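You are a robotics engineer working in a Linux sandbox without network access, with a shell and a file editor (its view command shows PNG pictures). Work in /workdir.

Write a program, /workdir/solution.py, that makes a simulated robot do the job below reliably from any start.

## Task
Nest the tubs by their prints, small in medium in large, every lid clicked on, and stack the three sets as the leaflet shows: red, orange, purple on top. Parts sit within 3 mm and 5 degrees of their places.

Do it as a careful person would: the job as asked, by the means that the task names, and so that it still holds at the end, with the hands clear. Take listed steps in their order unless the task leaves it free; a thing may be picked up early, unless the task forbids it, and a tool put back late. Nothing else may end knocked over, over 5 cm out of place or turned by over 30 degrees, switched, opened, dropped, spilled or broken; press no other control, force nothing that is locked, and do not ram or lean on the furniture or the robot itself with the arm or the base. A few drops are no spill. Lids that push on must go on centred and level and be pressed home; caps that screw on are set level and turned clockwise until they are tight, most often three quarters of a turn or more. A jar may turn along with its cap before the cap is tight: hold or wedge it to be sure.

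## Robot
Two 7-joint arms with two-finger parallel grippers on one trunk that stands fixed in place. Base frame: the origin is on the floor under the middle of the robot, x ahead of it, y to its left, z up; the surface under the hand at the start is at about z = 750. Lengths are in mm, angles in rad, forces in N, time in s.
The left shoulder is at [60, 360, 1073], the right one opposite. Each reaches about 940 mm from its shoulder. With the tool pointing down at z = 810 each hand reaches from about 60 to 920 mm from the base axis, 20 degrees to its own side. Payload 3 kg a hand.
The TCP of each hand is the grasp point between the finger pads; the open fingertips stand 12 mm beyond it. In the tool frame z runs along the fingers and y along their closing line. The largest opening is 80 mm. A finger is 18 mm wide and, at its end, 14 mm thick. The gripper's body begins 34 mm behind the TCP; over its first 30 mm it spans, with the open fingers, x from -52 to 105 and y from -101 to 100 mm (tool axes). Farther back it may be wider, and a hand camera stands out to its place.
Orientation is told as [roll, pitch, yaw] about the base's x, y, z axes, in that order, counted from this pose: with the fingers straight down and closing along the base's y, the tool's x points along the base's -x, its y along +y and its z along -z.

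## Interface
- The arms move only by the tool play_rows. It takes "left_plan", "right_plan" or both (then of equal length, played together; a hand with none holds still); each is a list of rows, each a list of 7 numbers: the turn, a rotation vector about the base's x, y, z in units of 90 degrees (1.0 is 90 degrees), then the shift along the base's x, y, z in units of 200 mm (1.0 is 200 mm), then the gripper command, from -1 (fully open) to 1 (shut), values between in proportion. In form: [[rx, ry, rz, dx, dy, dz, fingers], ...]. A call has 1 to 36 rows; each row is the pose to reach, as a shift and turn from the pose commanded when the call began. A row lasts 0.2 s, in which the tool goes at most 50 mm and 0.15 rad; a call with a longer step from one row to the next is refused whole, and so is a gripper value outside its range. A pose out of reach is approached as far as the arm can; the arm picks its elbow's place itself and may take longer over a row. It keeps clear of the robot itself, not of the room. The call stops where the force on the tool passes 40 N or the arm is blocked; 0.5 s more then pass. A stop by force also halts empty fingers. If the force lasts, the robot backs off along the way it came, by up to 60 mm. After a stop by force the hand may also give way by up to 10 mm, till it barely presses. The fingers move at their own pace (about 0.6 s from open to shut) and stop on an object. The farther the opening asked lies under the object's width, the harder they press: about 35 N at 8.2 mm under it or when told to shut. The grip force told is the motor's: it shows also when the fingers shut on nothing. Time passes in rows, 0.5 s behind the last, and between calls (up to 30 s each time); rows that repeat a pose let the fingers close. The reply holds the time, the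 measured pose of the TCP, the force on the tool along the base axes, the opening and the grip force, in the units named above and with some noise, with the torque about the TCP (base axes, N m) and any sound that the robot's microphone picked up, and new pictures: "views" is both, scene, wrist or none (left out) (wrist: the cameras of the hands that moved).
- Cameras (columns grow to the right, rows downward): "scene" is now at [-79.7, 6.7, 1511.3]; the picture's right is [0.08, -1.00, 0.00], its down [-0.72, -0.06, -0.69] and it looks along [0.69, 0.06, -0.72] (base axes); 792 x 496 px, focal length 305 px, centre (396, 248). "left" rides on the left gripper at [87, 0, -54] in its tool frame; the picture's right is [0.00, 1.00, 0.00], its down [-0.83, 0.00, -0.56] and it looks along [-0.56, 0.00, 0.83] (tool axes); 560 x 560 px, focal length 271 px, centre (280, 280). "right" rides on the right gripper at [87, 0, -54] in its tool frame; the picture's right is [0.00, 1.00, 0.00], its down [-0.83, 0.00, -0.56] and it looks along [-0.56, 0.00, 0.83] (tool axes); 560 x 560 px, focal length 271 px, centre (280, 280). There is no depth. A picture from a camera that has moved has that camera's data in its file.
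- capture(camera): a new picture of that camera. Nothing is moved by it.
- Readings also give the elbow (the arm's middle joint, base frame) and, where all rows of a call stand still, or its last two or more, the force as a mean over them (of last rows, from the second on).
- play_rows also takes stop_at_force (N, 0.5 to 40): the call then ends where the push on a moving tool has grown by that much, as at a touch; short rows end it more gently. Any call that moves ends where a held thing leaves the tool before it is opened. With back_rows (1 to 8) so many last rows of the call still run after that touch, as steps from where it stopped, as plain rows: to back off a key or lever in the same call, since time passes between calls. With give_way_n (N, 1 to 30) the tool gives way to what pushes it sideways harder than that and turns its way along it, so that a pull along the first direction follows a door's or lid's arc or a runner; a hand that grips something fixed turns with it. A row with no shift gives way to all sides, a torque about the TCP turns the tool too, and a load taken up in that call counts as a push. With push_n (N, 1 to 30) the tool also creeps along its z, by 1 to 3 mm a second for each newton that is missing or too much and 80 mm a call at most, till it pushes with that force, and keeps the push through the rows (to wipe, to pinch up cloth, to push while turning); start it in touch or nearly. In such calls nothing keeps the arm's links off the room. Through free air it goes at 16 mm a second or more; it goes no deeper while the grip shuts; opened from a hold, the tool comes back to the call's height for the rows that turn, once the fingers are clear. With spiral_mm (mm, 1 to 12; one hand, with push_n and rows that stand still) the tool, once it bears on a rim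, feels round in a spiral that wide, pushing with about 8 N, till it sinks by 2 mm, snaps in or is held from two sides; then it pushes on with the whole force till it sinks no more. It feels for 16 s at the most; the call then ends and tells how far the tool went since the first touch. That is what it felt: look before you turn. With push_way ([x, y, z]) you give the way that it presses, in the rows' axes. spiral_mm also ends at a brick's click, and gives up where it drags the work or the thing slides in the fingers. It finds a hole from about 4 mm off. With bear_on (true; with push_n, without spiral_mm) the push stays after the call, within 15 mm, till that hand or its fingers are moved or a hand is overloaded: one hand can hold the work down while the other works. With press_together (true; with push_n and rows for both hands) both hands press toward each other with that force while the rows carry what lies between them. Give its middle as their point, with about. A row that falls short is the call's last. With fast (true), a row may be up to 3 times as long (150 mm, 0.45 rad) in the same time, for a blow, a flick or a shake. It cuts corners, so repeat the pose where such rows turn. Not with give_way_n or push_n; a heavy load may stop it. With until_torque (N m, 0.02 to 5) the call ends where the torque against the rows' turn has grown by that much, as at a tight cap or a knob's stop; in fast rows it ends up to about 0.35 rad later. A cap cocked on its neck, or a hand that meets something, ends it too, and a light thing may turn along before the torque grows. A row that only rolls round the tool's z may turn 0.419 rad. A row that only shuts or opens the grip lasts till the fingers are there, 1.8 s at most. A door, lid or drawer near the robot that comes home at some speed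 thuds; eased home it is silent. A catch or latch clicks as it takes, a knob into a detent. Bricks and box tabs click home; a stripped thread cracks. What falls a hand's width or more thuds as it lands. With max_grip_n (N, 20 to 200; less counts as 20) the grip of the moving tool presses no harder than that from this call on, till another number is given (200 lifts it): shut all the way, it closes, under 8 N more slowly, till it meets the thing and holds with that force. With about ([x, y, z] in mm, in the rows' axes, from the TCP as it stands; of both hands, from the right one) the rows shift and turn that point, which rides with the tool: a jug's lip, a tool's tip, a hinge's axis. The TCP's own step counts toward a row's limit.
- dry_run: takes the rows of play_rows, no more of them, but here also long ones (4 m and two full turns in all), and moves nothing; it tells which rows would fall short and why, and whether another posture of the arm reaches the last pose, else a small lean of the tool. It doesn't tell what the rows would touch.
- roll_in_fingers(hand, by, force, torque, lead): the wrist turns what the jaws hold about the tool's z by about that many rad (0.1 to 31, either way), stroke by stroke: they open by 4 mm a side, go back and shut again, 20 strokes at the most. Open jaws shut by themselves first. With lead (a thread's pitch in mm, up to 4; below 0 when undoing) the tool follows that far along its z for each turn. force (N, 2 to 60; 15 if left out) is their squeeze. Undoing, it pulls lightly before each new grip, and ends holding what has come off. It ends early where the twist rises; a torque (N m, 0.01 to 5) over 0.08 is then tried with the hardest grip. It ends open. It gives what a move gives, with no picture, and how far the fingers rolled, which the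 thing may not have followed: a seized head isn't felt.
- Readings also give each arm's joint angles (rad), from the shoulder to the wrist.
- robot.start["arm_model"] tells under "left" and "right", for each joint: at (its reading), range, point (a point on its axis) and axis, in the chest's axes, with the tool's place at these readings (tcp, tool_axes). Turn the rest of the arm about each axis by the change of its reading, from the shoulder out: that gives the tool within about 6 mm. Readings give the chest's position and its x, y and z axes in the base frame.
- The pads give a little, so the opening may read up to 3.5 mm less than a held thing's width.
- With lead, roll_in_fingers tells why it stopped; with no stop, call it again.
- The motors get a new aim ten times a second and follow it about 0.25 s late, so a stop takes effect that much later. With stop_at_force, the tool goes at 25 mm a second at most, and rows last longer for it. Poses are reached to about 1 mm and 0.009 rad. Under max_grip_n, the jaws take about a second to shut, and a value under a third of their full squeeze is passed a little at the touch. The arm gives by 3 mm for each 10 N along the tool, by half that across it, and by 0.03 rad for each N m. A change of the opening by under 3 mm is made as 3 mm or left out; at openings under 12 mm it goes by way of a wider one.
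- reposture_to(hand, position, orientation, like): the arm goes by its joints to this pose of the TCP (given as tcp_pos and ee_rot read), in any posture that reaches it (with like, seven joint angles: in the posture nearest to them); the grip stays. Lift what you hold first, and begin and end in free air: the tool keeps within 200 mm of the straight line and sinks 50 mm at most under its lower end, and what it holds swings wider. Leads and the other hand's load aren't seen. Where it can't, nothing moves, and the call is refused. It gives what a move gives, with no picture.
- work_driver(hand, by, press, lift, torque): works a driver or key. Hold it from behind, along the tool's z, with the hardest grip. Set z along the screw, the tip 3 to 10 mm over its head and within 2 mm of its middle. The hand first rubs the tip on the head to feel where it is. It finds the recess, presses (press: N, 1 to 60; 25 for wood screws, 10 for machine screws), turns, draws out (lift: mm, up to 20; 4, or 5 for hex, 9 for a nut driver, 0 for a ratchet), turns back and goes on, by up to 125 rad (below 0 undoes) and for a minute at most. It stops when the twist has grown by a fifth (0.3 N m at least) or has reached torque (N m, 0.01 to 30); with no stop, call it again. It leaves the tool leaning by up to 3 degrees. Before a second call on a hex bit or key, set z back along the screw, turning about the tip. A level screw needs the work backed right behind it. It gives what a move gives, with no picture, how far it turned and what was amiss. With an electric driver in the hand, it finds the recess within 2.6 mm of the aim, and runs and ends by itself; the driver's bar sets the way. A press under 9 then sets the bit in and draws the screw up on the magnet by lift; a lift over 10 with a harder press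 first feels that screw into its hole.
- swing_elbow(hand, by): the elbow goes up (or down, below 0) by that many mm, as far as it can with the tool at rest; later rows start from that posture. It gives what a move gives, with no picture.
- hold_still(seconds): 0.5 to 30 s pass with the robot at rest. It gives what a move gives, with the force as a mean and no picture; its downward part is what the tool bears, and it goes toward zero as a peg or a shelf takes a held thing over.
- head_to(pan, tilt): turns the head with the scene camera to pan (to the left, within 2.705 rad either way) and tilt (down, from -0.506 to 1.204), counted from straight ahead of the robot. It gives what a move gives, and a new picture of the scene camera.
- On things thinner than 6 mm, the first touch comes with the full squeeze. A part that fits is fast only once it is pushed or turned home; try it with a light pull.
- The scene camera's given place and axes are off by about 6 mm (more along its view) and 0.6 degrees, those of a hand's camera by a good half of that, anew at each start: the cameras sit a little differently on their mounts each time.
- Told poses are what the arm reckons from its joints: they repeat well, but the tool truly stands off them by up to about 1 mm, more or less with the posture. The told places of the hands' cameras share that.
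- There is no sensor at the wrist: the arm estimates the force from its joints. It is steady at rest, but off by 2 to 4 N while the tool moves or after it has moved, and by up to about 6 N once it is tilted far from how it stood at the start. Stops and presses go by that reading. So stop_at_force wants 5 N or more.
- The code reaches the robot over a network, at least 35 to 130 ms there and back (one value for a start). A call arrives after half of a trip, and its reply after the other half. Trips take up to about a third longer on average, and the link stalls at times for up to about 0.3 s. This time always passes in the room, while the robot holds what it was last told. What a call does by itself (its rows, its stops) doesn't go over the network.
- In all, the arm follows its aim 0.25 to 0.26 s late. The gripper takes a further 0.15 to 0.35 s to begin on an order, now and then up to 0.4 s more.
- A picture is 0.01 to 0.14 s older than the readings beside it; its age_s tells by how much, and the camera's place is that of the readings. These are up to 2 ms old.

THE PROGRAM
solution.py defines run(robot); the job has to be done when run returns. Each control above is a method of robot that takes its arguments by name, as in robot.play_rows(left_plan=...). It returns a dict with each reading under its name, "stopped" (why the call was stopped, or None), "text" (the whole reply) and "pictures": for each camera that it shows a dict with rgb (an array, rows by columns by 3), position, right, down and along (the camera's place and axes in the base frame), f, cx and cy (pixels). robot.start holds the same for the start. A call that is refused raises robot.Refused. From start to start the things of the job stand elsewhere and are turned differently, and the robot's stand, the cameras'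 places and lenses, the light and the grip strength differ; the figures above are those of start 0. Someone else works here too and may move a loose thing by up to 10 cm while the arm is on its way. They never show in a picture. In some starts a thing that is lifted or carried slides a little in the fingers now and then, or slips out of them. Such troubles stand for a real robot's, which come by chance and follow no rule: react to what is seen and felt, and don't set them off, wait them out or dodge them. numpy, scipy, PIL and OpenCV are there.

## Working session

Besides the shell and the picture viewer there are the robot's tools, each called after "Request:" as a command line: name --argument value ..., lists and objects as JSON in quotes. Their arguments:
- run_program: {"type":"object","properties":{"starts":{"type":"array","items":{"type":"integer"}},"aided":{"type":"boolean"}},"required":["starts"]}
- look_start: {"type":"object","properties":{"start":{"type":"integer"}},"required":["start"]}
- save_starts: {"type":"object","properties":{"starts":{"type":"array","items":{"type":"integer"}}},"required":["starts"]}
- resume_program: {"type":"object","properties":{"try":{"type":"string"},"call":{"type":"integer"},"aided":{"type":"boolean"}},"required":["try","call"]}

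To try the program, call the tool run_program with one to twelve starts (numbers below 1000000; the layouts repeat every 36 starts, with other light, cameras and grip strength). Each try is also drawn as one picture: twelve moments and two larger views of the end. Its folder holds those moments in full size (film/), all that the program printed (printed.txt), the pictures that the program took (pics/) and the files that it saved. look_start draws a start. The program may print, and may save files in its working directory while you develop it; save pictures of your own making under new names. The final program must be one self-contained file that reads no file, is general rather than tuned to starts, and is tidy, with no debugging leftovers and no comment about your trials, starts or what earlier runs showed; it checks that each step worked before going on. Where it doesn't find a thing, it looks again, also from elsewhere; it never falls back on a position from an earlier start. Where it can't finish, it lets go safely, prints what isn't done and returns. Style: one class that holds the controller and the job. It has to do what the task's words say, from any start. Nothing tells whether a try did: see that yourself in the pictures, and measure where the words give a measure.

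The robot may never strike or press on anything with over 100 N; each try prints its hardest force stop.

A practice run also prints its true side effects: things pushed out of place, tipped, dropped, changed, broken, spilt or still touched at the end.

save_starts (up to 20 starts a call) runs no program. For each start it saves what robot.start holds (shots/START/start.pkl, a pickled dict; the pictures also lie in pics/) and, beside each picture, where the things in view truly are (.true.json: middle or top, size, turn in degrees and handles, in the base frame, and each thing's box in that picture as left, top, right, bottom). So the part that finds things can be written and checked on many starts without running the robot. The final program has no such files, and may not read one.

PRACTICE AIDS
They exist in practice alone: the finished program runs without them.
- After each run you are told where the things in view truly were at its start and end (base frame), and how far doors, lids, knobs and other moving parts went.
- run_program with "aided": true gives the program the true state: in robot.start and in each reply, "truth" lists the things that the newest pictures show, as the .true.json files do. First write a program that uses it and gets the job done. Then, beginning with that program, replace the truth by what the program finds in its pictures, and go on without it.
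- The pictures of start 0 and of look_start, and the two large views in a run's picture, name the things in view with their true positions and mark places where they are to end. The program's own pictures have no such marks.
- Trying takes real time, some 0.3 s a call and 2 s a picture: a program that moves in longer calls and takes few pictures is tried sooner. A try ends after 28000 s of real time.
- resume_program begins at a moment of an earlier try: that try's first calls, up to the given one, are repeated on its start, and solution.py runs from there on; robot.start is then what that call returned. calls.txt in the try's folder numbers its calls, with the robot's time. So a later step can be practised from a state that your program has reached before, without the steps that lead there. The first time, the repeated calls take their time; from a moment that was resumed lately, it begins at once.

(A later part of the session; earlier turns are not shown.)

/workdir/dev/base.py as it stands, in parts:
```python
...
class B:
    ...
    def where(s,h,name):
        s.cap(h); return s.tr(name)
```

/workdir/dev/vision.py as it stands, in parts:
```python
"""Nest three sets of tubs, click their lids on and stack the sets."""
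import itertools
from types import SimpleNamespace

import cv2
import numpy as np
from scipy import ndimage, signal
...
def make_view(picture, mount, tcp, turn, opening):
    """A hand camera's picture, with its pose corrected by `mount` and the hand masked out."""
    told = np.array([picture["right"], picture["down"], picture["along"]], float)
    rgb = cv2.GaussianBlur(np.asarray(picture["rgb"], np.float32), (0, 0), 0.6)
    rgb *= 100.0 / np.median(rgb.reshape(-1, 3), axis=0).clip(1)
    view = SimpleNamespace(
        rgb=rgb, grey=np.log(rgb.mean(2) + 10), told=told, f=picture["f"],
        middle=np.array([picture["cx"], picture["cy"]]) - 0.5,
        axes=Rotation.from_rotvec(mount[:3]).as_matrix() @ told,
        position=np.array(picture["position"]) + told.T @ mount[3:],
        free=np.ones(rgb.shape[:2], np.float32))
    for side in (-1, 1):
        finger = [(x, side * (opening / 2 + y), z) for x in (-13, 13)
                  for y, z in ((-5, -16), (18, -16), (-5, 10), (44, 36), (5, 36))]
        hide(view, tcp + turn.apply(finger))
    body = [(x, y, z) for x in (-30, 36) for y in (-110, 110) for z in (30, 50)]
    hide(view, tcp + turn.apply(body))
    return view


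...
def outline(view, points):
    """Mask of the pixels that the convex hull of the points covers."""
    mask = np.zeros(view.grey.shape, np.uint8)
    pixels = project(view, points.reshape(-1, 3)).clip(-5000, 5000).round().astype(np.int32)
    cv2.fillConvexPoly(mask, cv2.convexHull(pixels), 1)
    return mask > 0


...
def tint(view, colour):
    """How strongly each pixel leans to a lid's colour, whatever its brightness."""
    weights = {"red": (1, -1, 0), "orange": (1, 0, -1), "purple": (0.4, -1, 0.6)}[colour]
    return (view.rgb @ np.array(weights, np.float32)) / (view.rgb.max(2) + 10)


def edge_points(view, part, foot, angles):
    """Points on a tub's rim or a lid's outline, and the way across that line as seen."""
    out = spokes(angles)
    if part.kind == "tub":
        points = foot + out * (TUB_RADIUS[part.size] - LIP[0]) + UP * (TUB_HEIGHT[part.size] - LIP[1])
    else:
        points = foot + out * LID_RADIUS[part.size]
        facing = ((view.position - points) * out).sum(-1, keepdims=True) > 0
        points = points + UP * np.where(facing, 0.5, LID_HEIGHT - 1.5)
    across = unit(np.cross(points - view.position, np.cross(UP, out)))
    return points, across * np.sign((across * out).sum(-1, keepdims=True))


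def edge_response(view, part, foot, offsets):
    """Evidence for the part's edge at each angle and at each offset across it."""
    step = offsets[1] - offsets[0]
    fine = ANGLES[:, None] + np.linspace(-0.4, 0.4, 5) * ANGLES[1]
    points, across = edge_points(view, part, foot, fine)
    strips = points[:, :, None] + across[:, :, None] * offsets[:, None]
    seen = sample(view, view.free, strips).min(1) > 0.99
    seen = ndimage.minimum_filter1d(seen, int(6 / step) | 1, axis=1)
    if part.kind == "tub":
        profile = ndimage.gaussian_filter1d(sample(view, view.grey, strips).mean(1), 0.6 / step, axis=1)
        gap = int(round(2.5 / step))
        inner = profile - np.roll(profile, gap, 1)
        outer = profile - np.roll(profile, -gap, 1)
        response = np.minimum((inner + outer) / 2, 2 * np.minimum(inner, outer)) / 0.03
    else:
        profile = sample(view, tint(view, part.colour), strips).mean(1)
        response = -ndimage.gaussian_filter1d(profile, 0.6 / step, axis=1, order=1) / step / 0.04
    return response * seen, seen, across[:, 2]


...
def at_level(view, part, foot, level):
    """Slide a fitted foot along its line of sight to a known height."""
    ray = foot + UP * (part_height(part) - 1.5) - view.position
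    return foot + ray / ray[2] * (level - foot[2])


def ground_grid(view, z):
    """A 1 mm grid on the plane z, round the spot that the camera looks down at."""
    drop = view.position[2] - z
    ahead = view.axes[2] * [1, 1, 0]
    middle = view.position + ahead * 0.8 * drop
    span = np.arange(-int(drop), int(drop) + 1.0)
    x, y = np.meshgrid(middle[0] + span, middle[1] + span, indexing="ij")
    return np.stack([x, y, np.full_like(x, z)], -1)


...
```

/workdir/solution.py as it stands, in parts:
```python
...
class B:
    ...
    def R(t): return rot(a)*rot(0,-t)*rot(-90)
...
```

View /workdir/pics/a.png

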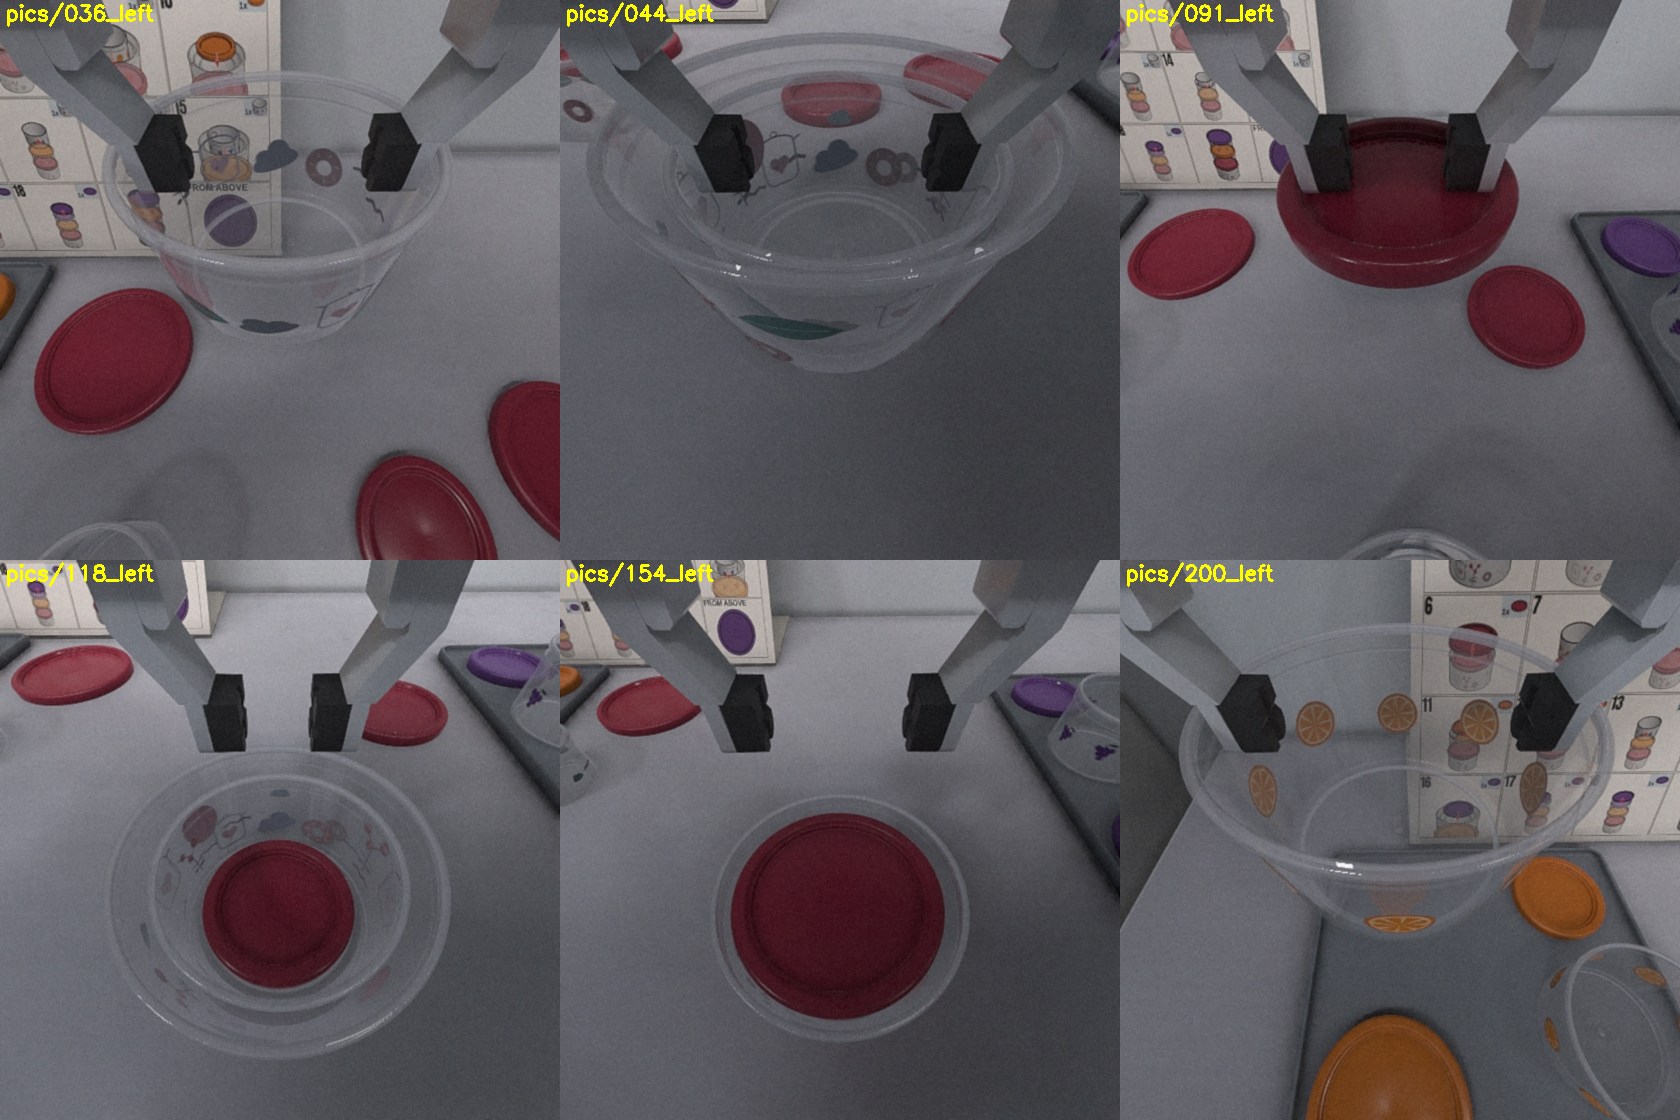

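```bash
mkdir -p /workdir/src && cd /workdir && cat > src/a_vision.py <<'EOF'
"""Nest three sets of tubs, click their lids on and stack the sets.

The tubs and lids are wider than the jaws open, so they are held from inside, with the fingers
spread. All places are measured with the hand cameras. Lengths are in mm; a part's `foot` is the
middle of its underside.
"""
import itertools
from types import SimpleNamespace

import cv2
import numpy as np
from scipy import ndimage, signal
from scipy.spatial import ConvexHull
from scipy.spatial.transform import Rotation

SIZES = ("large", "medium", "small")
COLOURS = ("red", "orange", "purple")                                  # from the bottom up
HUES = {"red": (-25, 8), "orange": (14, 45), "purple": (-105, -55)}    # degrees

TABLE = 750.0
TRAY = 5.0                   # a tray's floor above the table
TUB_HEIGHT = {"large": 68.0, "medium": 56.0, "small": 44.0}
TUB_RADIUS = {"large": 57.5, "medium": 47.9, "small": 36.3}
LID_RADIUS = {"large": 60.5, "medium": 50.8, "small": 39.1}
LID_HEIGHT = 9.5
LID_SKIRT = 7.5              # how far a clicked lid reaches down over the rim
LID_FLOOR = 5.0              # the floor of a lid's recess above its foot
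TUB_FLOOR = 3.0              # a tub's floor above its foot
LIP = (0.5, 1.5)             # the middle of a tub's rolled rim, inward and down from its top edge

# The openings at which the backs of the fingers meet a part from inside.
SPREAD = {"tub": {"large": 77.5, "medium": 57.4, "small": 33.9},
          "lid": {"large": 74.4, "medium": 54.3, "small": 30.3}}
SQUEEZE = 1.6
FINGERTIP = 12.0

SHOULDERS = {"left": np.array([60.0, 360.0]), "right": np.array([60.0, -360.0])}
SIDES = {"left": 1, "right": -1}
HIGH = 1030.0                # a TCP height that clears everything on the table
SURVEY = (("right", 490, -180), ("right", 720, -180), ("right", 720, -430), ("right", 490, -430),
          ("left", 490, 320), ("left", 490, 70), ("left", 720, 70), ("left", 720, 320),
          ("left", 720, 570), ("left", 490, 570))
# Yaw, pitch, distance beyond the tub and height above its rim.
CALIBRATION = ((-80, 0, 45, 80), (-40, 0, 45, 130), (0, 0, 45, 80), (0, 0, 70, 200), (0, 0, 0, 60),
               (0, 20, -20, 100), (0, -20, 70, 100), (40, 0, 45, 130), (80, 0, 45, 80))

ANGLES = np.linspace(0, 2 * np.pi, 72, endpoint=False)
AHEAD, UP = np.array([1.0, 0.0, 0.0]), np.array([0.0, 0.0, 1.0])
FLAT = np.array([1.0, 1.0, 0.0])


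# ---------------------------------------------------------------- geometry

def unit(v):
    return v / np.linalg.norm(v, axis=-1, keepdims=True)


def distance(a, b):
    """The distance between two points, seen from above."""
    return float(np.linalg.norm(a[:2] - b[:2]))


def spokes(angles=ANGLES):
    return np.stack([np.cos(angles), np.sin(angles), np.zeros_like(angles)], -1)


def turned(yaw=0.0, pitch=0.0):
    """A tool orientation, in degrees from pointing straight down."""
    return Rotation.from_euler("yz", [pitch, yaw], degrees=True)


def new_part(kind, size, colour=None, foot=None):
    return SimpleNamespace(kind=kind, size=size, colour=colour, foot=foot)


def name(part):
    return f"{part.size} {part.colour} {part.kind}"


def height(part):
    return TUB_HEIGHT[part.size] if part.kind == "tub" else LID_HEIGHT


def radius(part):
    return (TUB_RADIUS if part.kind == "tub" else LID_RADIUS)[part.size]


def top(part):
    return part.foot[2] + height(part)


def gap(a, b):
    return distance(a.foot, b.foot) - radius(a) - radius(b)


def grip_height(part):
    """The TCP's height above the foot of a part held from inside."""
    return height(part) - 3.0 if part.kind == "tub" else LID_FLOOR + FINGERTIP + 0.8


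def hull_points(part, foot, margin=0.0):
    ring = spokes(ANGLES[::3]) * (radius(part) + margin)
    taper = 0.88 if part.kind == "tub" else 1.0
    return np.concatenate([foot + ring * taper - UP * margin, foot + ring + UP * (height(part) + margin)])


def hand_underside(tcp, turn):
    """Points on the underside of the gripper's body and its camera."""
    body = itertools.product(np.linspace(-52, 52, 9), np.linspace(-101, 101, 15), [34.0])
    camera = itertools.product(np.linspace(-105, -60, 4), np.linspace(-60, 60, 9), [34.0])
    return tcp + turn.apply(list(body) + list(camera))


def clearance(points, parts):
    """The least distance from the points to any of the parts."""
    least = np.inf
    for part in parts:
        beside = np.linalg.norm(points[:, :2] - part.foot[:2], axis=1) - radius(part)
        least = min(least, np.maximum(beside, points[:, 2] - top(part)).min())
    return least


# ---------------------------------------------------------------- pictures

def make_view(picture, mount, tcp, turn, opening):
    """A hand camera's picture, with its pose corrected by `mount` and the hand masked out."""
    told = np.array([picture["right"], picture["down"], picture["along"]], float)
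    rgb = cv2.GaussianBlur(np.asarray(picture["rgb"], np.float32), (0, 0), 0.6)
    rgb *= 100.0 / np.median(rgb.reshape(-1, 3), axis=0).clip(1)
    hsv = cv2.cvtColor(cv2.GaussianBlur(rgb, (0, 0), 0.8), cv2.COLOR_RGB2HSV)
    view = SimpleNamespace(
        rgb=rgb, grey=np.log(rgb.mean(2) + 10), hue=(hsv[..., 0] + 180) % 360 - 180, saturation=hsv[..., 1],
        f=picture["f"], middle=np.array([picture["cx"], picture["cy"]]) - 0.5,
        axes=Rotation.from_rotvec(mount[:3]).as_matrix() @ told,
        position=np.array(picture["position"]) + told.T @ mount[3:],
        free=np.ones(rgb.shape[:2], np.float32), tcp=tcp)
    for side in (-1, 1):
        finger = [(x, side * (opening / 2 + y), z) for x in (-13, 13)
                  for y, z in ((-5, -16), (18, -16), (-5, 10), (44, 36), (5, 36))]
        hide(view, tcp + turn.apply(finger))
    hide(view, tcp + turn.apply(list(itertools.product((-30, 36), (-110, 110), (30, 50)))))
    return view


def project(view, points):
    local = (points - view.position) @ view.axes.T
    return view.middle + view.f * local[..., :2] / np.maximum(local[..., 2:], 1.0)


def outline(view, points):
    """Mask of the pixels that the convex hull of the points covers."""
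    mask = np.zeros(view.grey.shape, np.uint8)
    if ((points - view.position) @ view.axes[2]).min() > 1:
        pixels = project(view, points).clip(-5000, 5000).round().astype(np.int32)
        cv2.fillConvexPoly(mask, cv2.convexHull(pixels), 1)
    return mask > 0


def hide(view, points):
    view.free[outline(view, points)] = 0


def sample(view, image, points):
    pixels = project(view, points).astype(np.float32)
    shape = pixels.shape[:-1]
    pixels = pixels.reshape(shape[0], -1, 2)
    values = cv2.remap(image, pixels[..., 0], pixels[..., 1], cv2.INTER_LINEAR,
                       borderMode=cv2.BORDER_CONSTANT, borderValue=0)
    return values.reshape(shape)


def has_hue(view, colour):
    low, high = HUES[colour]
    return (view.hue > low) & (view.hue < high)


def tint(view, colour):
    """How strongly each pixel leans to a lid's colour, whatever its brightness."""
    weights = {"red": (1, -1, 0), "orange": (0, 1.6, -1.6), "purple": (0, -1, 1)}[colour]
    return (view.rgb @ np.array(weights, np.float32)) / (view.rgb.max(2) + 10)


def edge_points(view, part, foot, angles):
    """Points on a tub's rim or a lid's outline, and the way across that line as seen."""
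    out = spokes(angles)
    if part.kind == "tub":
        points = foot + out * (radius(part) - LIP[0]) + UP * (height(part) - LIP[1])
    else:
        points = foot + out * radius(part)
        facing = ((view.position - points) * out).sum(-1, keepdims=True) > 0
        points = points + UP * np.where(facing, 0.5, LID_HEIGHT - 1.5)
    across = unit(np.cross(points - view.position, np.cross(UP, out)))
    return points, across * np.sign((across * out).sum(-1, keepdims=True))


def edge_response(view, part, foot, offsets):
    """Evidence for the part's edge at each angle and at each offset across it."""
    step = offsets[1] - offsets[0]
    points, across = edge_points(view, part, foot, ANGLES[:, None] + np.linspace(-0.4, 0.4, 5) * ANGLES[1])
    strips = points[:, :, None] + across[:, :, None] * offsets[:, None]
    seen = sample(view, view.free, strips).min(1) > 0.99
    seen = ndimage.minimum_filter1d(seen, int(6 / step) | 1, axis=1)
    if part.kind == "tub":
        profile = ndimage.gaussian_filter1d(sample(view, view.grey, strips).mean(1), 0.6 / step, axis=1)
        inner, outer = (profile - np.roll(profile, way * round(2.5 / step), 1) for way in (1, -1))
        response = np.minimum((inner + outer) / 2, 2 * np.minimum(inner, outer)) / 0.03
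    else:
        profile = sample(view, tint(view, part.colour), strips).mean(1)
        response = -ndimage.gaussian_filter1d(profile, 0.6 / step, axis=1, order=1) / step / 0.04
    return response * seen, seen, across[:, 2]


def fit_part(view, part, foot, reach=5.0, depth=4.0):
    """Fit an upright part within `reach` sideways and `depth` in height of the given foot.
    Returns the fitted foot and its support: the share of the visible edge that agrees with it."""
    foot, step, rows = np.array(foot, float), 0.25, np.arange(len(ANGLES))
    span = 1.5 * reach + 0.5 * depth + 6
    offsets = np.arange(-span, span, step)
    response, seen, across = edge_response(view, part, foot, offsets)
    ray = foot + UP * height(part) - view.position
    lateral = np.arange(-reach, reach + 0.1)
    shifts = np.array([np.array([x, y, 0]) + ray / ray[2] * z for x in lateral for y in lateral
                       for z in np.linspace(-depth, depth, 2 * int(depth / 2) + 1)])
    columns = np.round((shifts @ across.T - offsets[0]) / step).astype(int).clip(0, len(offsets) - 1)
    foot += shifts[np.argmax(np.tanh(response / 2).clip(0)[rows, columns].sum(1))]

    offsets = np.arange(-7, 7.01, step)
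    for window in (2.5, 1.5, 1.5):
        response, seen, across = edge_response(view, part, foot, offsets)
        visible = seen[:, len(offsets) // 2]
        best = np.argmax(np.where(np.abs(offsets) <= window, response, -np.inf), 1)
        before, peak, after = (response[rows, best + k] for k in (-1, 0, 1))
        found = visible & (peak > 0.6) & (peak >= before) & (peak >= after)
        if found.sum() < 15:
            return foot, 0.0
        miss = offsets[best] + step * 0.5 * (after - before) / np.maximum(2 * peak - before - after, 1e-6)
        shift = np.zeros(3)
        for _ in range(8):
            error = miss - across @ shift
            weight = found * np.minimum(peak, 2) / (1 + (error / 0.35) ** 2)
            normal = across.T @ (across * weight[:, None]) + 0.02 * np.eye(3)
            shift = np.linalg.solve(normal, across.T @ (weight * miss))
        foot += shift
    return foot, (found & (np.abs(error) < 0.7)).sum() / max(visible.sum(), 0.6 * len(ANGLES))


def at_level(view, part, foot, level):
    """Slide a fitted foot along its line of sight to a known height."""
    ray = foot + UP * (height(part) - LIP[1]) - view.position
    return foot + ray / ray[2] * (level - foot[2])


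def ground_grid(view, z):
    """A 1 mm grid on the plane z, round the spot that the camera looks down at."""
    drop = view.position[2] - z
    middle = view.position + view.axes[2] * 0.8 * drop
    span = np.arange(-1.0, 1.0, 1 / max(drop, 180)) * max(drop, 180)
    x, y = np.meshgrid(middle[0] + span, middle[1] + span, indexing="ij")
    return np.stack([x, y, np.full_like(x, z)], -1)


def spot(view, part, level):
    """Yield rough feet at which such a part may stand on the given level."""
    grid = ground_grid(view, level + (LID_FLOOR if part.kind == "lid" else height(part) - LIP[1]))
    vivid = view.saturation > 0.3
    if part.kind == "lid":
        mask = ndimage.binary_fill_holes(sample(view, has_hue(view, part.colour) * vivid * view.free, grid) > 0.5)
        score = cv2.distanceTransform(np.pad(mask, 1).astype(np.uint8), cv2.DIST_L2, 5)[1:-1, 1:-1].copy()
        least, apart = radius(part) - 8, radius(part)
    else:
        plain = view.free * (cv2.dilate(vivid.astype(np.uint8), np.ones((7, 7))) == 0)
        valid = cv2.erode((sample(view, plain, grid) > 0.99).astype(np.float32), np.ones((7, 7)))
        flat = cv2.GaussianBlur(sample(view, view.grey, grid), (0, 0), 1.3)
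        xx, yy, xy = (cv2.Sobel(flat, cv2.CV_32F, *order) / 4 for order in ((0, 2), (2, 0), (1, 1)))
        ridges = -(xx - yy + 2j * xy)
        ridges *= valid / (np.abs(ridges) + 0.01)
        span = np.arange(-int(radius(part)) - 4, int(radius(part)) + 5)
        around = span[:, None] + 1j * span[None, :]
        ring = np.exp(-0.5 * (np.abs(around) - radius(part) + LIP[0]) ** 2)
        score = signal.fftconvolve(ridges, ring * np.exp(-2j * np.angle(around)), "same").real / ring.sum()
        score, least, apart = score.astype(np.float32), 0.07, 25
    for _ in range(5):
        row, column = np.unravel_index(np.argmax(score), score.shape)
        if score[row, column] < least:
            return
        cv2.circle(score, (int(column), int(row)), int(apart), 0, -1)
        yield np.array([*grid[row, column, :2], level])


def sightings(view, part, level):
    """Yield the fitted foot and its support wherever such a part stands on about that level."""
    for place in spot(view, part, level):
        foot, support = fit_part(view, part, place, depth=8)
        if support > 0.6 and abs(foot[2] - level) < 16:
            yield foot, support


def print_votes(view, tub, others):
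    """Count the coloured pixels of a tub's print that speak for each set. The orange set shows
    oranges, the purple one grapes and the red one motifs of many colours."""
    region = outline(view, hull_points(tub, tub.foot)) & (view.free > 0) & (view.saturation > 0.17)
    for other in others:
        region &= ~outline(view, hull_points(other, other.foot, 4.0))
    orange, purple = ((region & has_hue(view, colour)).sum() for colour in COLOURS[1:])
    return np.array([region.sum() - orange - purple, orange, purple], float)


def sight_parts(view):
    """All parts that stand upright on the table or on a tray in this view."""
    found, level = [], TABLE + TRAY / 2
    for kind, colour in [("lid", colour) for colour in COLOURS] + [("tub", None)]:
        for size in SIZES:
            for foot, support in sightings(view, new_part(kind, size, colour), level):
                part = new_part(kind, size, colour)
                part.foot, part.support = at_level(view, part, foot, level), support
                if all(gap(part, other) > -8 for other in found):
                    found.append(part)
    for part in found:
        others = [other for other in found if other is not part]
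        part.votes = print_votes(view, part, others) if part.kind == "tub" else np.zeros(3)
    return found


def merge_sightings(seen):
    """Join the sightings from several views into parts, the best supported first."""
    groups = []
    for part in sorted(seen, key=lambda part: -part.support):
        for group in groups:
            if name(group[0]) == name(part) and distance(group[0].foot, part.foot) < 25:
                group.append(part)
                break
        else:
            groups.append([part])
    parts = []
    for group in sorted(groups, key=lambda group: -sum(part.support ** 4 for part in group)):
        part = new_part(group[0].kind, group[0].size, group[0].colour, np.mean([p.foot for p in group], 0))
        part.votes = sum(p.votes for p in group)
        if all(gap(part, other) > -15 for other in parts):
            parts.append(part)
    return parts


def solve_mount(views, rims):
    """The turn and shift of a camera on its mount under which all views agree on one point,
    and how far each view then still misses that point."""
    rows, values = [], []
    for view, rim in zip(views, rims):
        ray = unit(rim - view.position)
        trust = np.eye(3) - 0.75 * np.outer(ray, ray)
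        lever = np.cross(np.eye(3), view.axes @ (rim - view.position))
        rows.append(trust @ np.hstack([view.axes.T @ lever, view.axes.T, -np.eye(3)]))
        values.append(-trust @ rim)
    rows, values = np.vstack(rows), np.hstack(values)
    solution = np.linalg.lstsq(rows, values, rcond=None)[0]
    return solution[:6], np.linalg.norm((rows @ solution - values).reshape(-1, 3), axis=1)
EOF
cat > t4.py <<'EOF'
import pickle,time
exec(open('src/a_vision.py').read())
np.set_printoptions(precision=2,suppress=True,linewidth=200)
def mk(v,mount=np.zeros(6),w=80): return make_view(v['pic'],mount,np.array(v['pos']),Rotation.from_euler('xyz',v['rot']),w)
def pn(n):
    w=n.split(); return new_part(w[-1],w[0],'orange' if 'orange' in n else 'purple' if 'purple' in n or 'grape' in n else 'red')
if __name__=='__main__':
  for s in (22,13,19,30):
    D=pickle.load(open(f'runs/010_start{s}/data.pkl','rb')); T={t['name']:t for t in D['truth']}
    for v in D['views']:
        for t in v['truth']: T.setdefault(t['name'],t)
    t0=time.time()
    parts=merge_sightings([p for v in D['views'][:10] for p in sight_parts(mk(v))])
    print(s,len(parts),time.time()-t0)
    for p in parts:
        n=min(T,key=lambda n:np.linalg.norm(p.foot[:2]-T[n]['centre'][:2])); d=np.linalg.norm(p.foot[:2]-T[n]['centre'][:2])
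        print('  ',name(p),'|',n,round(d,1),p.votes if p.kind=='tub' else '')
    if s==13: continue
    for h in('right','left'):
        V=[v for v in D['views'] if v['tag']=='calib' and v['hand']==h]
        t=[t for t in V[2]['truth'] if t['name']=='large printed tub'][0]; f0=np.array([*t['centre'][:2],750.])
        views=[mk(v) for v in V]; tub=new_part('tub','large','red')
        F=[[(f,su) for f,su in sightings(v,tub,750) if distance(f,f0)<40] for v in views]
        print(h,[len(f) for f in F])
        ok=[i for i,f in enumerate(F) if f]
        m,r=solve_mount([views[i] for i in ok],[F[i][0][0]+UP*66.5 for i in ok]); print('   ',np.degrees(m[:3]),m[3:],r)
EOF
python3 t4.py
```

```text
22 18 7.958775520324707
   medium None tub | medium orange print tub 5.2 [ 225. 3901.    0.]
   medium None tub | medium grape print tub 3.2 [ 49.   0. 875.]
   medium None tub | medium printed tub 2.4 [1244.    0.    0.]
   large red lid | large lid 3.1 
   medium red lid | medium lid 3.7 
   small orange lid | small orange lid 6.2 
   large None tub | large orange print tub 2.9 [   0. 2516.    1.]
   large orange lid | large orange lid 5.9 
   small red lid | small lid 1.0 
   small None tub | small orange print tub 5.7 [  0. 602.   0.]
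   small purple lid | medium grape print tub 106.2 
   medium purple lid | small grape print tub 108.7 
   medium orange lid | medium orange lid 4.3 
   large purple lid | large purple lid 3.2 
   small None tub | small grape print tub 2.1 [ 0.  0. 89.]
   small None tub | small printed tub 5.1 [75.  0.  0.]
   large None tub | large grape print tub 2.3 [  1.   0. 255.]
   large None tub | large printed tub 3.3 [369.   0.   0.]
right [1, 1, 1, 0, 1, 1, 1, 0, 1]
    [-0.08 -0.27  0.38] [ 0.41  1.54 -8.02] [0.05 0.21 0.22 0.09 0.16 0.19 0.12]
left [1, 1, 1, 0, 1, 1, 1, 1, 1]
    [0.1  0.02 0.51] [ -2.47  -1.26 -10.66] [0.12 0.18 0.37 0.06 0.08 0.05 0.12 0.28]
13 18 7.4437644481658936
   medium red lid | medium lid 1.9 
   small red lid | small lid 6.3 
   medium None tub | medium grape print tub 4.2 [  1.   0. 910.]
   medium purple lid | small grape print tub 109.4 
   medium None tub | medium orange print tub 6.7 [   0. 2548.    0.]
   large red lid | large lid 4.8 
   small None tub | small printed tub 7.3 [160.   0.   0.]
   medium None tub | medium printed tub 7.0 [66.  0.  0.]
   small purple lid | medium grape print tub 106.7 
   small None tub | small grape print tub 4.9 [ 0.  0. 80.]
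   large None tub | large grape print tub 4.9 [  0.   0. 178.]
   large purple lid | large purple lid 4.5 
   large None tub | large printed tub 2.3 [349.   0.   0.]
   large orange lid | large orange lid 7.8 
   large None tub | large orange print tub 5.8 [   0. 1284.    0.]
   medium orange lid | medium orange lid 6.4 
   small orange lid | small orange lid 6.0 
   small None tub | small orange print tub 7.4 [  0. 286.   0.]
19 18 7.416082859039307
   large red lid | large lid 3.0 
   medium None tub | medium orange print tub 2.6 [   0. 3035.    0.]
   medium red lid | medium lid 2.9 
   small red lid | small lid 3.0 
   medium None tub | medium grape print tub 1.8 [  4.   0. 565.]
   small purple lid | medium grape print tub 101.6 
   large None tub | large orange print tub 2.8 [   1. 2723.    0.]
   medium None tub | medium printed tub 3.5 [25.  0.  0.]
   large orange lid | large orange lid 2.5 
   small orange lid | small orange lid 2.7 
   small None tub | small orange print tub 2.1 [  0. 479.   0.]
   large purple lid | large purple lid 1.9 
   small None tub | small printed tub 3.7 [88.  0.  0.]
   medium orange lid | medium orange lid 3.3 
   large None tub | large grape print tub 0.9 [  5.   0. 393.]
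   large None tub | large printed tub 4.3 [374.   0.   0.]
   medium purple lid | small grape print tub 106.7 
   small None tub | small grape print tub 1.7 [ 6.  0. 44.]
right [1, 1, 1, 1, 1, 1, 1, 1, 1]
    [-0.41  0.31 -0.12] [-0.09  4.15 -0.06] [0.16 0.17 0.19 0.07 0.14 0.08 0.09 0.06 0.07]
left [1, 1, 1, 1, 1, 1, 1, 1, 1]
    [-0.05  0.29 -0.38] [-2.05  0.95 -2.55] [0.17 0.15 0.17 0.09 0.14 0.08 0.05 0.1  0.17]
30 18 8.600138902664185
   small red lid | small lid 4.0 
   small None tub | small printed tub 5.5 [132.   0.   0.]
   medium None tub | medium grape print tub 2.5 [ 48.   0. 781.]
   medium red lid | medium lid 4.0 
   medium orange lid | medium orange lid 4.8 
   large red lid | large lid 6.3 
   medium purple lid | small grape print tub 106.7 
   medium None tub | medium orange print tub 2.6 [ 277. 1204.    0.]
   small None tub | small orange print tub 4.4 [  0. 697.   0.]
   small None tub | small grape print tub 0.7 [ 1.  0. 63.]
   small orange lid | small orange lid 3.8 
   medium None tub | medium printed tub 5.2 [639.   0.   0.]
   large None tub | large orange print tub 4.8 [   0. 1432.    0.]
   large purple lid | large purple lid 1.8 
   large None tub | large grape print tub 0.4 [  4.   0. 311.]
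   large orange lid | large orange lid 2.3 
   small purple lid | medium grape print tub 100.8 
   large None tub | large printed tub 6.1 [242.   0.   0.]
right [1, 1, 1, 1, 1, 1, 1, 1, 1]
    [ 0.25  0.   -0.35] [ 0.25 -0.39 -4.37] [0.17 0.26 0.26 0.22 0.18 0.14 0.04 0.26 0.27]
left [1, 1, 1, 1, 1, 1, 1, 1, 1]
    [0.19 0.17 0.05] [-1.6   1.37  4.3 ] [0.1  0.12 0.15 0.1  0.17 0.23 0.17 0.16 0.1 ]
```

```bash
cd /workdir && cat > src/b_control.py <<'EOF'


# ---------------------------------------------------------------- the controller

class TubStacker:
    """Drives the robot through the leaflet's 18 steps. A step that can't be done raises RuntimeError."""

    def __init__(self, robot):
        self.robot = robot
        self.reading = robot.start
        self.aim = {hand: self.pose(hand) for hand in SIDES}
        self.opening = {hand: 80.0 for hand in SIDES}
        self.mount = {hand: np.zeros(6) for hand in SIDES}
        self.hand = None        # the hand at work; the other one is parked
        self.held = None
        self.loose = []         # parts that still lie about
        self.stack = []         # parts in place, in the order of the steps
        self.steps = [new_part(kind, size, colour) for colour in COLOURS
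                      for kind, sizes in (("tub", SIZES), ("lid", SIZES[::-1])) for size in sizes]

    # ------------------------------------------------------------ moving

    def pose(self, hand):
        return (np.array(self.reading[f"{hand}_tcp_pos"], float),
                Rotation.from_euler("xyz", self.reading[f"{hand}_ee_rot"]))

    @property
    def tcp(self):
        return self.pose(self.hand)[0]

    def move(self, position=None, turn=None, opening=None, step=45.0, rest=0, **options):
        """Move the working hand in a straight line, `step` mm a row. Returns why it stopped, or None."""
        hand = self.hand
        start, start_turn = self.aim[hand]
        position = start if position is None else position
        turn = start_turn if turn is None else turn
        if opening is not None:
            self.opening[hand] = min(opening, 80.0)
        shift, swing = position - start, (turn * start_turn.inv()).as_rotvec()
        count = max(np.linalg.norm(shift) / step, np.linalg.norm(swing) / 0.13, 1)
        calls = int(np.ceil(count / 30))
        count = int(np.ceil(count / calls))
        row = np.concatenate([swing / (np.pi / 2), shift / 200]) / (calls * count)
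        rows = [(row * (i + 1)).tolist() + [1 - self.opening[hand] / 40] for i in range(count)]
        for _ in range(calls):
            self.reading = self.robot.play_rows(**{f"{hand}_plan": rows + rows[-1:] * rest}, **options)
            if self.reading["stopped"]:
                break
        arrived = not self.reading["stopped"] and distance(self.tcp, position) < 6
        self.aim[hand] = (position, turn) if arrived else self.pose(hand)
        return self.reading["stopped"]

    def shift(self, by, **options):
        return self.move(self.aim[self.hand][0] + by, **options)

    def settle(self, position):
        """Trim the aim until the TCP stands right over the given point."""
        for _ in range(3):
            if distance(self.tcp, position) < 0.4:
                return
            self.shift(0.7 * FLAT * (position - self.tcp))

    def lower_to(self, z, step=4.0, force=8.0):
        """Go straight down to the height z, or until something is touched. Returns whether it was."""
        return bool(self.shift(UP * (z - self.tcp[2]), step=step, stop_at_force=force))

    def travel(self, position, turn, opening=None):
        """Go up, across and down, above everything on the way. Returns whether the hand got there."""
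        start = self.aim[self.hand][0]
        below = grip_height(self.held) if self.held else FINGERTIP
        level = max(start[2], position[2], max(top(part) for part in self.loose + self.stack) + below + 25
                    if self.loose + self.stack else HIGH)
        if distance(start, position) < 130 and not self.held:
            level = max(start[2], position[2])
        legs = [(start * FLAT + UP * level, None, None)] if level > start[2] + 1 else []
        legs += [(position * FLAT + UP * level, turn, opening)]
        legs += [(position, turn, opening)] if level > position[2] + 1 else []
        if any(self.move(*leg) for leg in legs):
            return False
        return np.linalg.norm(self.tcp - position) < 6

    def park(self):
        if self.hand:
            self.travel(np.array([400.0, SIDES[self.hand] * 450, HIGH]), turned())

    def use(self, hand):
        if hand != self.hand:
            self.park()
            self.hand = hand

    def nearer_hand(self, part):
        return min(SIDES, key=lambda hand: distance(SHOULDERS[hand], part.foot))

    def grasp_turn(self, part):
        """The yaw at which the gripper's body best clears the other parts and stays over the work area."""
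        others = [other for other in self.loose + self.stack if other is not part]
        area = [hull_points(other, other.foot)[:, :2] for other in self.steps if other.foot is not None]
        sides = ConvexHull(np.vstack(area + [self.area] + list(SHOULDERS.values()))).equations

        def cost(yaw):
            points = hand_underside(part.foot + UP * grip_height(part), turned(yaw))
            overhang = (points[:, :2] @ sides[:, :2].T + sides[:, 2]).max()
            return 10 * max(0, 14 - clearance(points, others)) + max(0, overhang - 10) + abs(yaw) / 15

        return turned(min(range(-90, 91, 15), key=cost))

    # ------------------------------------------------------------ looking

    def look(self):
        hand = self.hand
        picture = self.robot.capture(camera=hand)["pictures"][hand]
        return make_view(picture, self.mount[hand], *self.pose(hand), self.opening[hand])

    def sight_loose(self):
        view = self.look()
        for part in self.stack:
            hide(view, hull_points(part, part.foot, 6.0))
        return sight_parts(view)

    def survey(self):
        """Find all 18 parts and tell the tubs apart by their prints."""
        self.hand = "left"
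        self.park()
        self.hand = None
        seen = []
        for offset in ((0, 0), (-70, 50), (40, -60)):
            for hand, x, y in SURVEY:
                self.use(hand)
                self.travel(np.array([x + offset[0], y + offset[1], HIGH]), turned())
                seen += self.sight_loose()
            self.identify(merge_sightings(seen))
            self.loose = [part for part in self.steps if part.foot is not None]
            if len(self.loose) == len(self.steps):
                self.area = np.vstack([hull_points(part, part.foot)[:, :2] for part in self.loose])
                return
        raise RuntimeError("can't find the " + ", ".join(name(part) for part in self.steps if part.foot is None))

    def identify(self, found):
        for size in SIZES:
            tubs = [part for part in found if (part.kind, part.size) == ("tub", size)][:len(COLOURS)]
            order = max(itertools.permutations(range(len(COLOURS)), len(tubs)), key=lambda order: sum(
                tub.votes[i] / (tub.votes.sum() + 10) for tub, i in zip(tubs, order)))
            for tub, i in zip(tubs, order):
                tub.colour = COLOURS[i]
        for part in self.steps:
            part.foot = next((other.foot for other in found if name(other) == name(part)), None)

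    def calibrate(self, base):
        """Find how the working hand's camera sits on its mount, from views all round the base tub."""
        for _ in range(3):
            self.mount[self.hand] = np.zeros(6)
            self.search(base)
            views, rims = [], []
            for yaw, pitch, beyond, above in CALIBRATION:
                self.travel(base.foot + UP * (height(base) + above) + turned(yaw).apply(AHEAD * beyond),
                            turned(yaw, pitch), 80.0)
                view = self.look()
                foot, support = fit_part(view, base, base.foot, reach=14, depth=14)
                if support > 0.7:
                    views.append(view)
                    rims.append(foot + UP * (height(base) - LIP[1]))
            while len(views) >= 7:
                mount, misses = solve_mount(views, rims)
                if misses.max() < 0.6:
                    self.mount[self.hand] = mount
                    return
                del views[misses.argmax()], rims[misses.argmax()]
        raise RuntimeError(f"can't calibrate the {self.hand} camera")

    def search(self, part):
        """Look for a loose part: from above its last place, round that, and then all over the table."""
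        last = part.foot.copy()
        near = [(None, last[0] + x, last[1] + y) for x, y in ((10, 0), (-80, 90), (-80, -90), (60, 0))]
        for hand, x, y in near + list(SURVEY):
            self.use(hand or self.hand)
            place = np.array([x, y, HIGH])
            out = (place - np.append(SHOULDERS[self.hand], 0)) * FLAT
            self.travel(place - unit(out) * max(0, np.linalg.norm(out) - 740), turned(), 80.0)
            for found in sorted(self.sight_loose(), key=lambda found: distance(found.foot, last)):
                if self.is_same(found, part):
                    part.foot = found.foot
                    return
        raise RuntimeError(f"can't find the {name(part)}")

    def is_same(self, found, part):
        if (found.kind, found.size) != (part.kind, part.size):
            return False
        if part.kind == "lid":
            return found.colour == part.colour
        if found.votes.max() > 20 + 3 * np.median(found.votes):
            return COLOURS[found.votes.argmax()] == part.colour
        twins = [other for other in self.loose if (other.kind, other.size) == (part.kind, part.size)]
        return min(twins, key=lambda twin: distance(twin.foot, found.foot)) is part

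    def measure_loose(self, part, reach):
        """Refine a loose part's place from where the hand is. Returns whether it is seen there."""
        view = self.look()
        foot, support = fit_part(view, part, part.foot, reach, depth=6)
        if support < 0.6:
            return False
        level = min((TABLE, TABLE + TRAY), key=lambda level: abs(level - foot[2]))
        part.foot = at_level(view, part, foot, level) if abs(level - foot[2]) < 2.6 else foot
        return True

    def measure_grip(self, part):
        """Where the part's foot is from the TCP, or None if the part isn't squarely in the fingers."""
        view = self.look()
        foot, support = fit_part(view, part, view.tcp - UP * grip_height(part))
        return foot - view.tcp if support > 0.55 else None

    def measure_stack(self, parts):
        """Look down on the stack and refine the places of these parts of it. Returns whether all were seen."""
        summit = max(top(part) for part in self.stack + parts)
        beyond, above = (80, 225) if self.held else (55, 140)
        self.travel(parts[0].foot * FLAT + AHEAD * beyond + UP * (summit + above), turned())
        view = self.look()
        if self.held:
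            hide(view, hull_points(self.held, view.tcp - UP * grip_height(self.held), 3.0))
        fits = [fit_part(view, part, part.foot, reach=7, depth=4) for part in parts]
        if min(support for _, support in fits) < 0.55:
            return False
        for part, (foot, _) in zip(parts, fits):
            part.lift = foot[2] - part.foot[2]
            part.foot = at_level(view, part, foot, part.foot[2])
        return True

    # ------------------------------------------------------------ the base tub

    def choose_site(self, base):
        """A free spot in front of the other parts, within easy reach of both arms."""
        others = [part for part in self.loose if part is not base]

        def cost(site):
            room = min(distance(site, part.foot) - radius(part) for part in others)
            return 5 * max(0, 150 - room) - site[0] + 0.3 * abs(site[1])

        front = min(part.foot[0] for part in others)
        return min((np.array([x, y, TABLE]) for x in np.arange(front - 80, front + 100, 10)
                    for y in range(-100, 101, 10)), key=cost)

    def fetch_base(self, base):
        """Bring the large red tub, which stands too far off to be reached from above, to a free spot.
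        It is pinched by its near wall with the hand leaning outward."""
        site = self.choose_site(base)
        for _ in range(4):
            self.use(self.nearer_hand(base))
            out = unit(np.append(base.foot[:2] - SHOULDERS[self.hand], 0))
            heading = np.degrees(np.arctan2(out[1], out[0]))
            leaning, upright = (turned(heading, -lean) * turned(90 * SIDES[self.hand]) for lean in (20, 7))
            along, wall = leaning.apply(-UP), UP * (height(base) - 6) - out * (radius(base) - 3.5)
            self.travel(base.foot + wall - along * 100, leaning, 30.0)
            if self.measure_loose(base, reach=14):
                base.foot[2] = TABLE
                self.move(base.foot + wall - along * 30)
                if not self.move(base.foot + wall, step=4, stop_at_force=8):
                    self.move(opening=0.0, rest=6, max_grip_n=20)
                    if self.carry_base(site + wall, along, upright):
                        base.foot = site
                        return
                self.move(opening=30.0, rest=2)
                self.shift(-along * 60, step=15)
            self.search(base)
            if distance(base.foot, site) < 40:
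                return
        raise RuntimeError(f"can't fetch the {name(base)}")

    def carry_base(self, goal, along, turn):
        def pinching():
            return self.reading[f"{self.hand}_grip_width"] > 1.0

        if not pinching() or self.shift(-along * 100, step=15) or not pinching():
            return False
        if self.move(goal * FLAT + UP * self.tcp[2], turn, step=30) or not pinching():
            return False
        self.lower_to(goal[2] + 14)
        self.lower_to(goal[2] - 8, step=1.5, force=6)
        self.move(opening=25.0, rest=3, max_grip_n=200)
        self.shift(UP * 90, step=20)
        return True

    # ------------------------------------------------------------ handling

    def grip(self, part):
        """From above the part, put the fingers into it and spread them. Returns whether they went in."""
        grasp = part.foot + UP * grip_height(part)
        self.settle(grasp)
        self.lower_to(grasp[2])
        if self.tcp[2] > grasp[2] + 1.8:
            return False
        self.move(opening=SPREAD[part.kind][part.size] + SQUEEZE, rest=3)
        self.held = part
        return True

    def release(self):
        part, self.held = self.held, None
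        self.move(opening=SPREAD[part.kind][part.size] - 10, rest=2)
        self.shift(UP * 22, step=8)

    def pick(self, part):
        """Pick up a loose part, wherever it is by now."""
        for _ in range(6):
            self.use(self.nearer_hand(part))
            turn, narrow = self.grasp_turn(part), SPREAD[part.kind][part.size] - 14
            self.travel(part.foot * FLAT + UP * (top(part) + 110), turn, narrow)
            if self.measure_loose(part, reach=12):
                before = part.foot.copy()
                self.move(part.foot * FLAT + UP * (top(part) + 60))
                self.move(part.foot * FLAT + UP * (top(part) + 22), step=5, stop_at_force=8)
                if self.measure_loose(part, reach=4):
                    if distance(before, part.foot) < 2:
                        part.foot = before
                    if self.grip(part) and self.lift(part):
                        return
                self.shift(UP * 80)
            self.search(part)
        raise RuntimeError(f"can't pick up the {name(part)}")

    def lift(self, part):
        if not self.shift(UP * 25, step=8) and self.measure_grip(part) is not None:
            self.loose.remove(part)
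            return True
        self.lower_to(part.foot[2] + grip_height(part))
        self.release()
        return False

    def member(self, kind, size, colour):
        return next(part for part in self.steps if name(part) == name(new_part(kind, size, colour)))

    def seat(self, part):
        """The part of the stack that this one is centred on, and the height at which it belongs."""
        if part.kind == "lid":
            tub = self.member("tub", part.size, part.colour)
            return tub, top(tub) - LID_SKIRT
        if part.size == "large":
            return self.stack[-1], self.stack[-1].foot[2] + LID_FLOOR
        return self.member("tub", "large", part.colour), self.stack[-1].foot[2] + TUB_FLOOR

    def set_down(self, foot, offset):
        """Lower the held part on to its seat. Returns how far above it the part came to rest."""
        goal = foot - offset * FLAT + UP * grip_height(self.held)
        self.settle(goal)
        if not self.lower_to(goal[2] + 9):
            self.settle(goal)
            self.lower_to(goal[2] - 6, step=1, force=6)
        return self.tcp[2] - goal[2]

    def press(self):
        """Press the held lid, harder and harder, until it clicks; then take the load off."""
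        spot_xy, rest = self.tcp, self.reading[f"{self.hand}_contact_force"][2]
        clicked = False
        for _ in range(20):
            stopped = self.shift(FLAT * (spot_xy - self.tcp) * 0.7 - UP * 1.5, step=0.75)
            clicked = "snap" in self.reading["text"]
            if clicked or stopped or self.reading[f"{self.hand}_contact_force"][2] - rest > 31:
                break
        self.move(spot_xy * FLAT + UP * (self.tcp[2] + 0.3), step=3)
        return clicked

    def add(self, part):
        anchor, level = self.seat(part)
        self.pick(part)
        if not self.measure_stack([anchor]):
            raise RuntimeError("can't find the stack")
        foot = anchor.foot * FLAT + UP * level
        summit = max(top(other) for other in self.stack)
        self.travel(foot * FLAT + UP * (summit + 15 + grip_height(part)), turned())
        offset = self.measure_grip(part)
        if offset is None:
            raise RuntimeError("lost")
        rest = self.set_down(foot, offset)
        clicked = self.press() if part.kind == "lid" else None
        self.release()
        part.foot = foot
        large = self.member("tub", "large", part.colour)
        anchor = anchor if part is large else large
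        seen = self.measure_stack([part] if name(part) == f"large {part.colour} lid" else [part, anchor])
        self.stack.append(part)
        print(name(part), "rest", round(rest, 1), "clicked", clicked, "seen", seen, "grip", (offset + UP * grip_height(part)).round(1),
              "off", (part.foot - anchor.foot)[:2].round(1), "lift", round(getattr(part, "lift", 99), 1))

    def run(self):
        try:
            self.survey()
            base = self.steps[0]
            self.fetch_base(base)
            for hand in sorted(SIDES, key=lambda hand: hand != self.hand):
                self.use(hand)
                self.calibrate(base)
            base.foot[2] = TABLE
            self.loose.remove(base)
            self.stack.append(base)
            self.measure_stack([base])
            for part in self.steps[1:]:
                self.add(part)
        except (RuntimeError, self.robot.Refused) as error:
            print("Stopped:", error)
        self.park()


def run(robot):
    TubStacker(robot).run()
EOF
sed -i 's/return SimpleNamespace(kind=kind, size=size, colour=colour, foot=foot)/return SimpleNamespace(kind=kind, size=size, colour=colour, foot=foot, key=object())/' src/a_vision.py
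cat > src/z_debug.py <<'EOF'


# ---- practice-only logging
import sys, time, pickle, traceback
_LOG = open("log.txt", "w")
np.set_printoptions(precision=2, suppress=True, linewidth=200)
def _log(*a):
    print(*a, file=_LOG); _LOG.flush()
_VIEWS = []
def _truth_name(p):
    if p.kind == "lid": return f"{p.size} lid" if p.colour == "red" else f"{p.size} {p.colour} lid"
    return f"{p.size} " + {"red": "printed", "orange": "orange print", "purple": "grape print", None: "?"}[p.colour] + " tub"
class _Spy:
    def __init__(s, r): s.r = r; s.start = r.start; s.Refused = r.Refused; s.n = 0; s.truth = {}; s.t = 0
    def __getattr__(s, k):
        def f(**kw):
            o = getattr(s.r, k)(**kw); s.n += 1
            if k == "capture":
                s.truth = {t["name"]: t for t in o.get("truth", [])}
                _log(f"  #{s.n} capture")
            else:
                h = "left" if "left_plan" in kw else "right"; s.t = o["time"]
                extra = [l for l in o["text"].split("\n") if l.startswith(("heard", "note", "fell", "short")) or "short" in l]
                _log(f"  #{s.n} t={o['time']:.0f} {h[0]} {o[h+'_tcp_pos']} {o[h+'_ee_rot']} F{o[h+'_contact_force']} w{o[h+'_grip_width']} {o[h+'_grip_force']}",
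                     (o["stopped"] or "")[:110], *[e[:150] for e in extra])
            return o
        return f
_fit = fit_part
_SPY = None
def fit_part(view, part, foot, *a, **k):
    r = _fit(view, part, foot, *a, **k)
    if sys._getframe(1).f_code.co_name != "sightings":
        t = _SPY.truth.get(_truth_name(part))
        _log("     fit", name(part), "from", np.array(foot), "->", r[0], round(r[1], 2), ("TRUE", t["centre"][:2], t["foot_top_z"], t["tilt"]) if t else "")
    return r
def _wrap(n):
    f = getattr(TubStacker, n)
    def g(self, *a, **k):
        _log(n, *[name(x) if hasattr(x, "kind") else "" for x in a])
        r = f(self, *a, **k)
        _log(" ", n, "=>", r.as_euler("xyz", degrees=True).round() if isinstance(r, Rotation) else r)
        if n == "calibrate": _log("   mount", self.hand, self.mount[self.hand].tolist())
        if n == "survey": _log([(name(p), p.foot.round()[:2].tolist()) for p in self.steps])
        return r
    setattr(TubStacker, n, g)
for _n in "survey calibrate search fetch_base choose_site grasp_turn pick set_down press add adjust find_stack".split():
    if hasattr(TubStacker, _n): _wrap(_n)
def run(robot):
    global _SPY
    _SPY = _Spy(robot)
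    job = TubStacker(_SPY)
    try:
        job.run()
    except Exception:
        traceback.print_exc(file=sys.stdout)
    print("calls", _SPY.n, "time", _SPY.t)
EOF
cat > mk.sh <<'EOF'
#!/bin/bash
cd /workdir
if [ "$1" = final ]; then cat src/a_vision.py src/b_control.py > solution.py; else cat src/a_vision.py src/b_control.py src/z_debug.py > solution.py; fi
python3 -m py_compile solution.py && echo built
EOF
chmod +x mk.sh; ./mk.sh
python3 - <<'EOF'
exec(open('/workdir/src/a_vision.py').read())
from scipy.spatial.transform import Rotation as R
print((turned(30,-20)*R.from_euler('xyz',[0,-20,30],degrees=True).inv()).magnitude())
EOF
```

```text
built
0.0
```

```bash
cd /workdir && sed -i 's/, key=object())/)/' src/a_vision.py && ./mk.sh
```

```text
built
```

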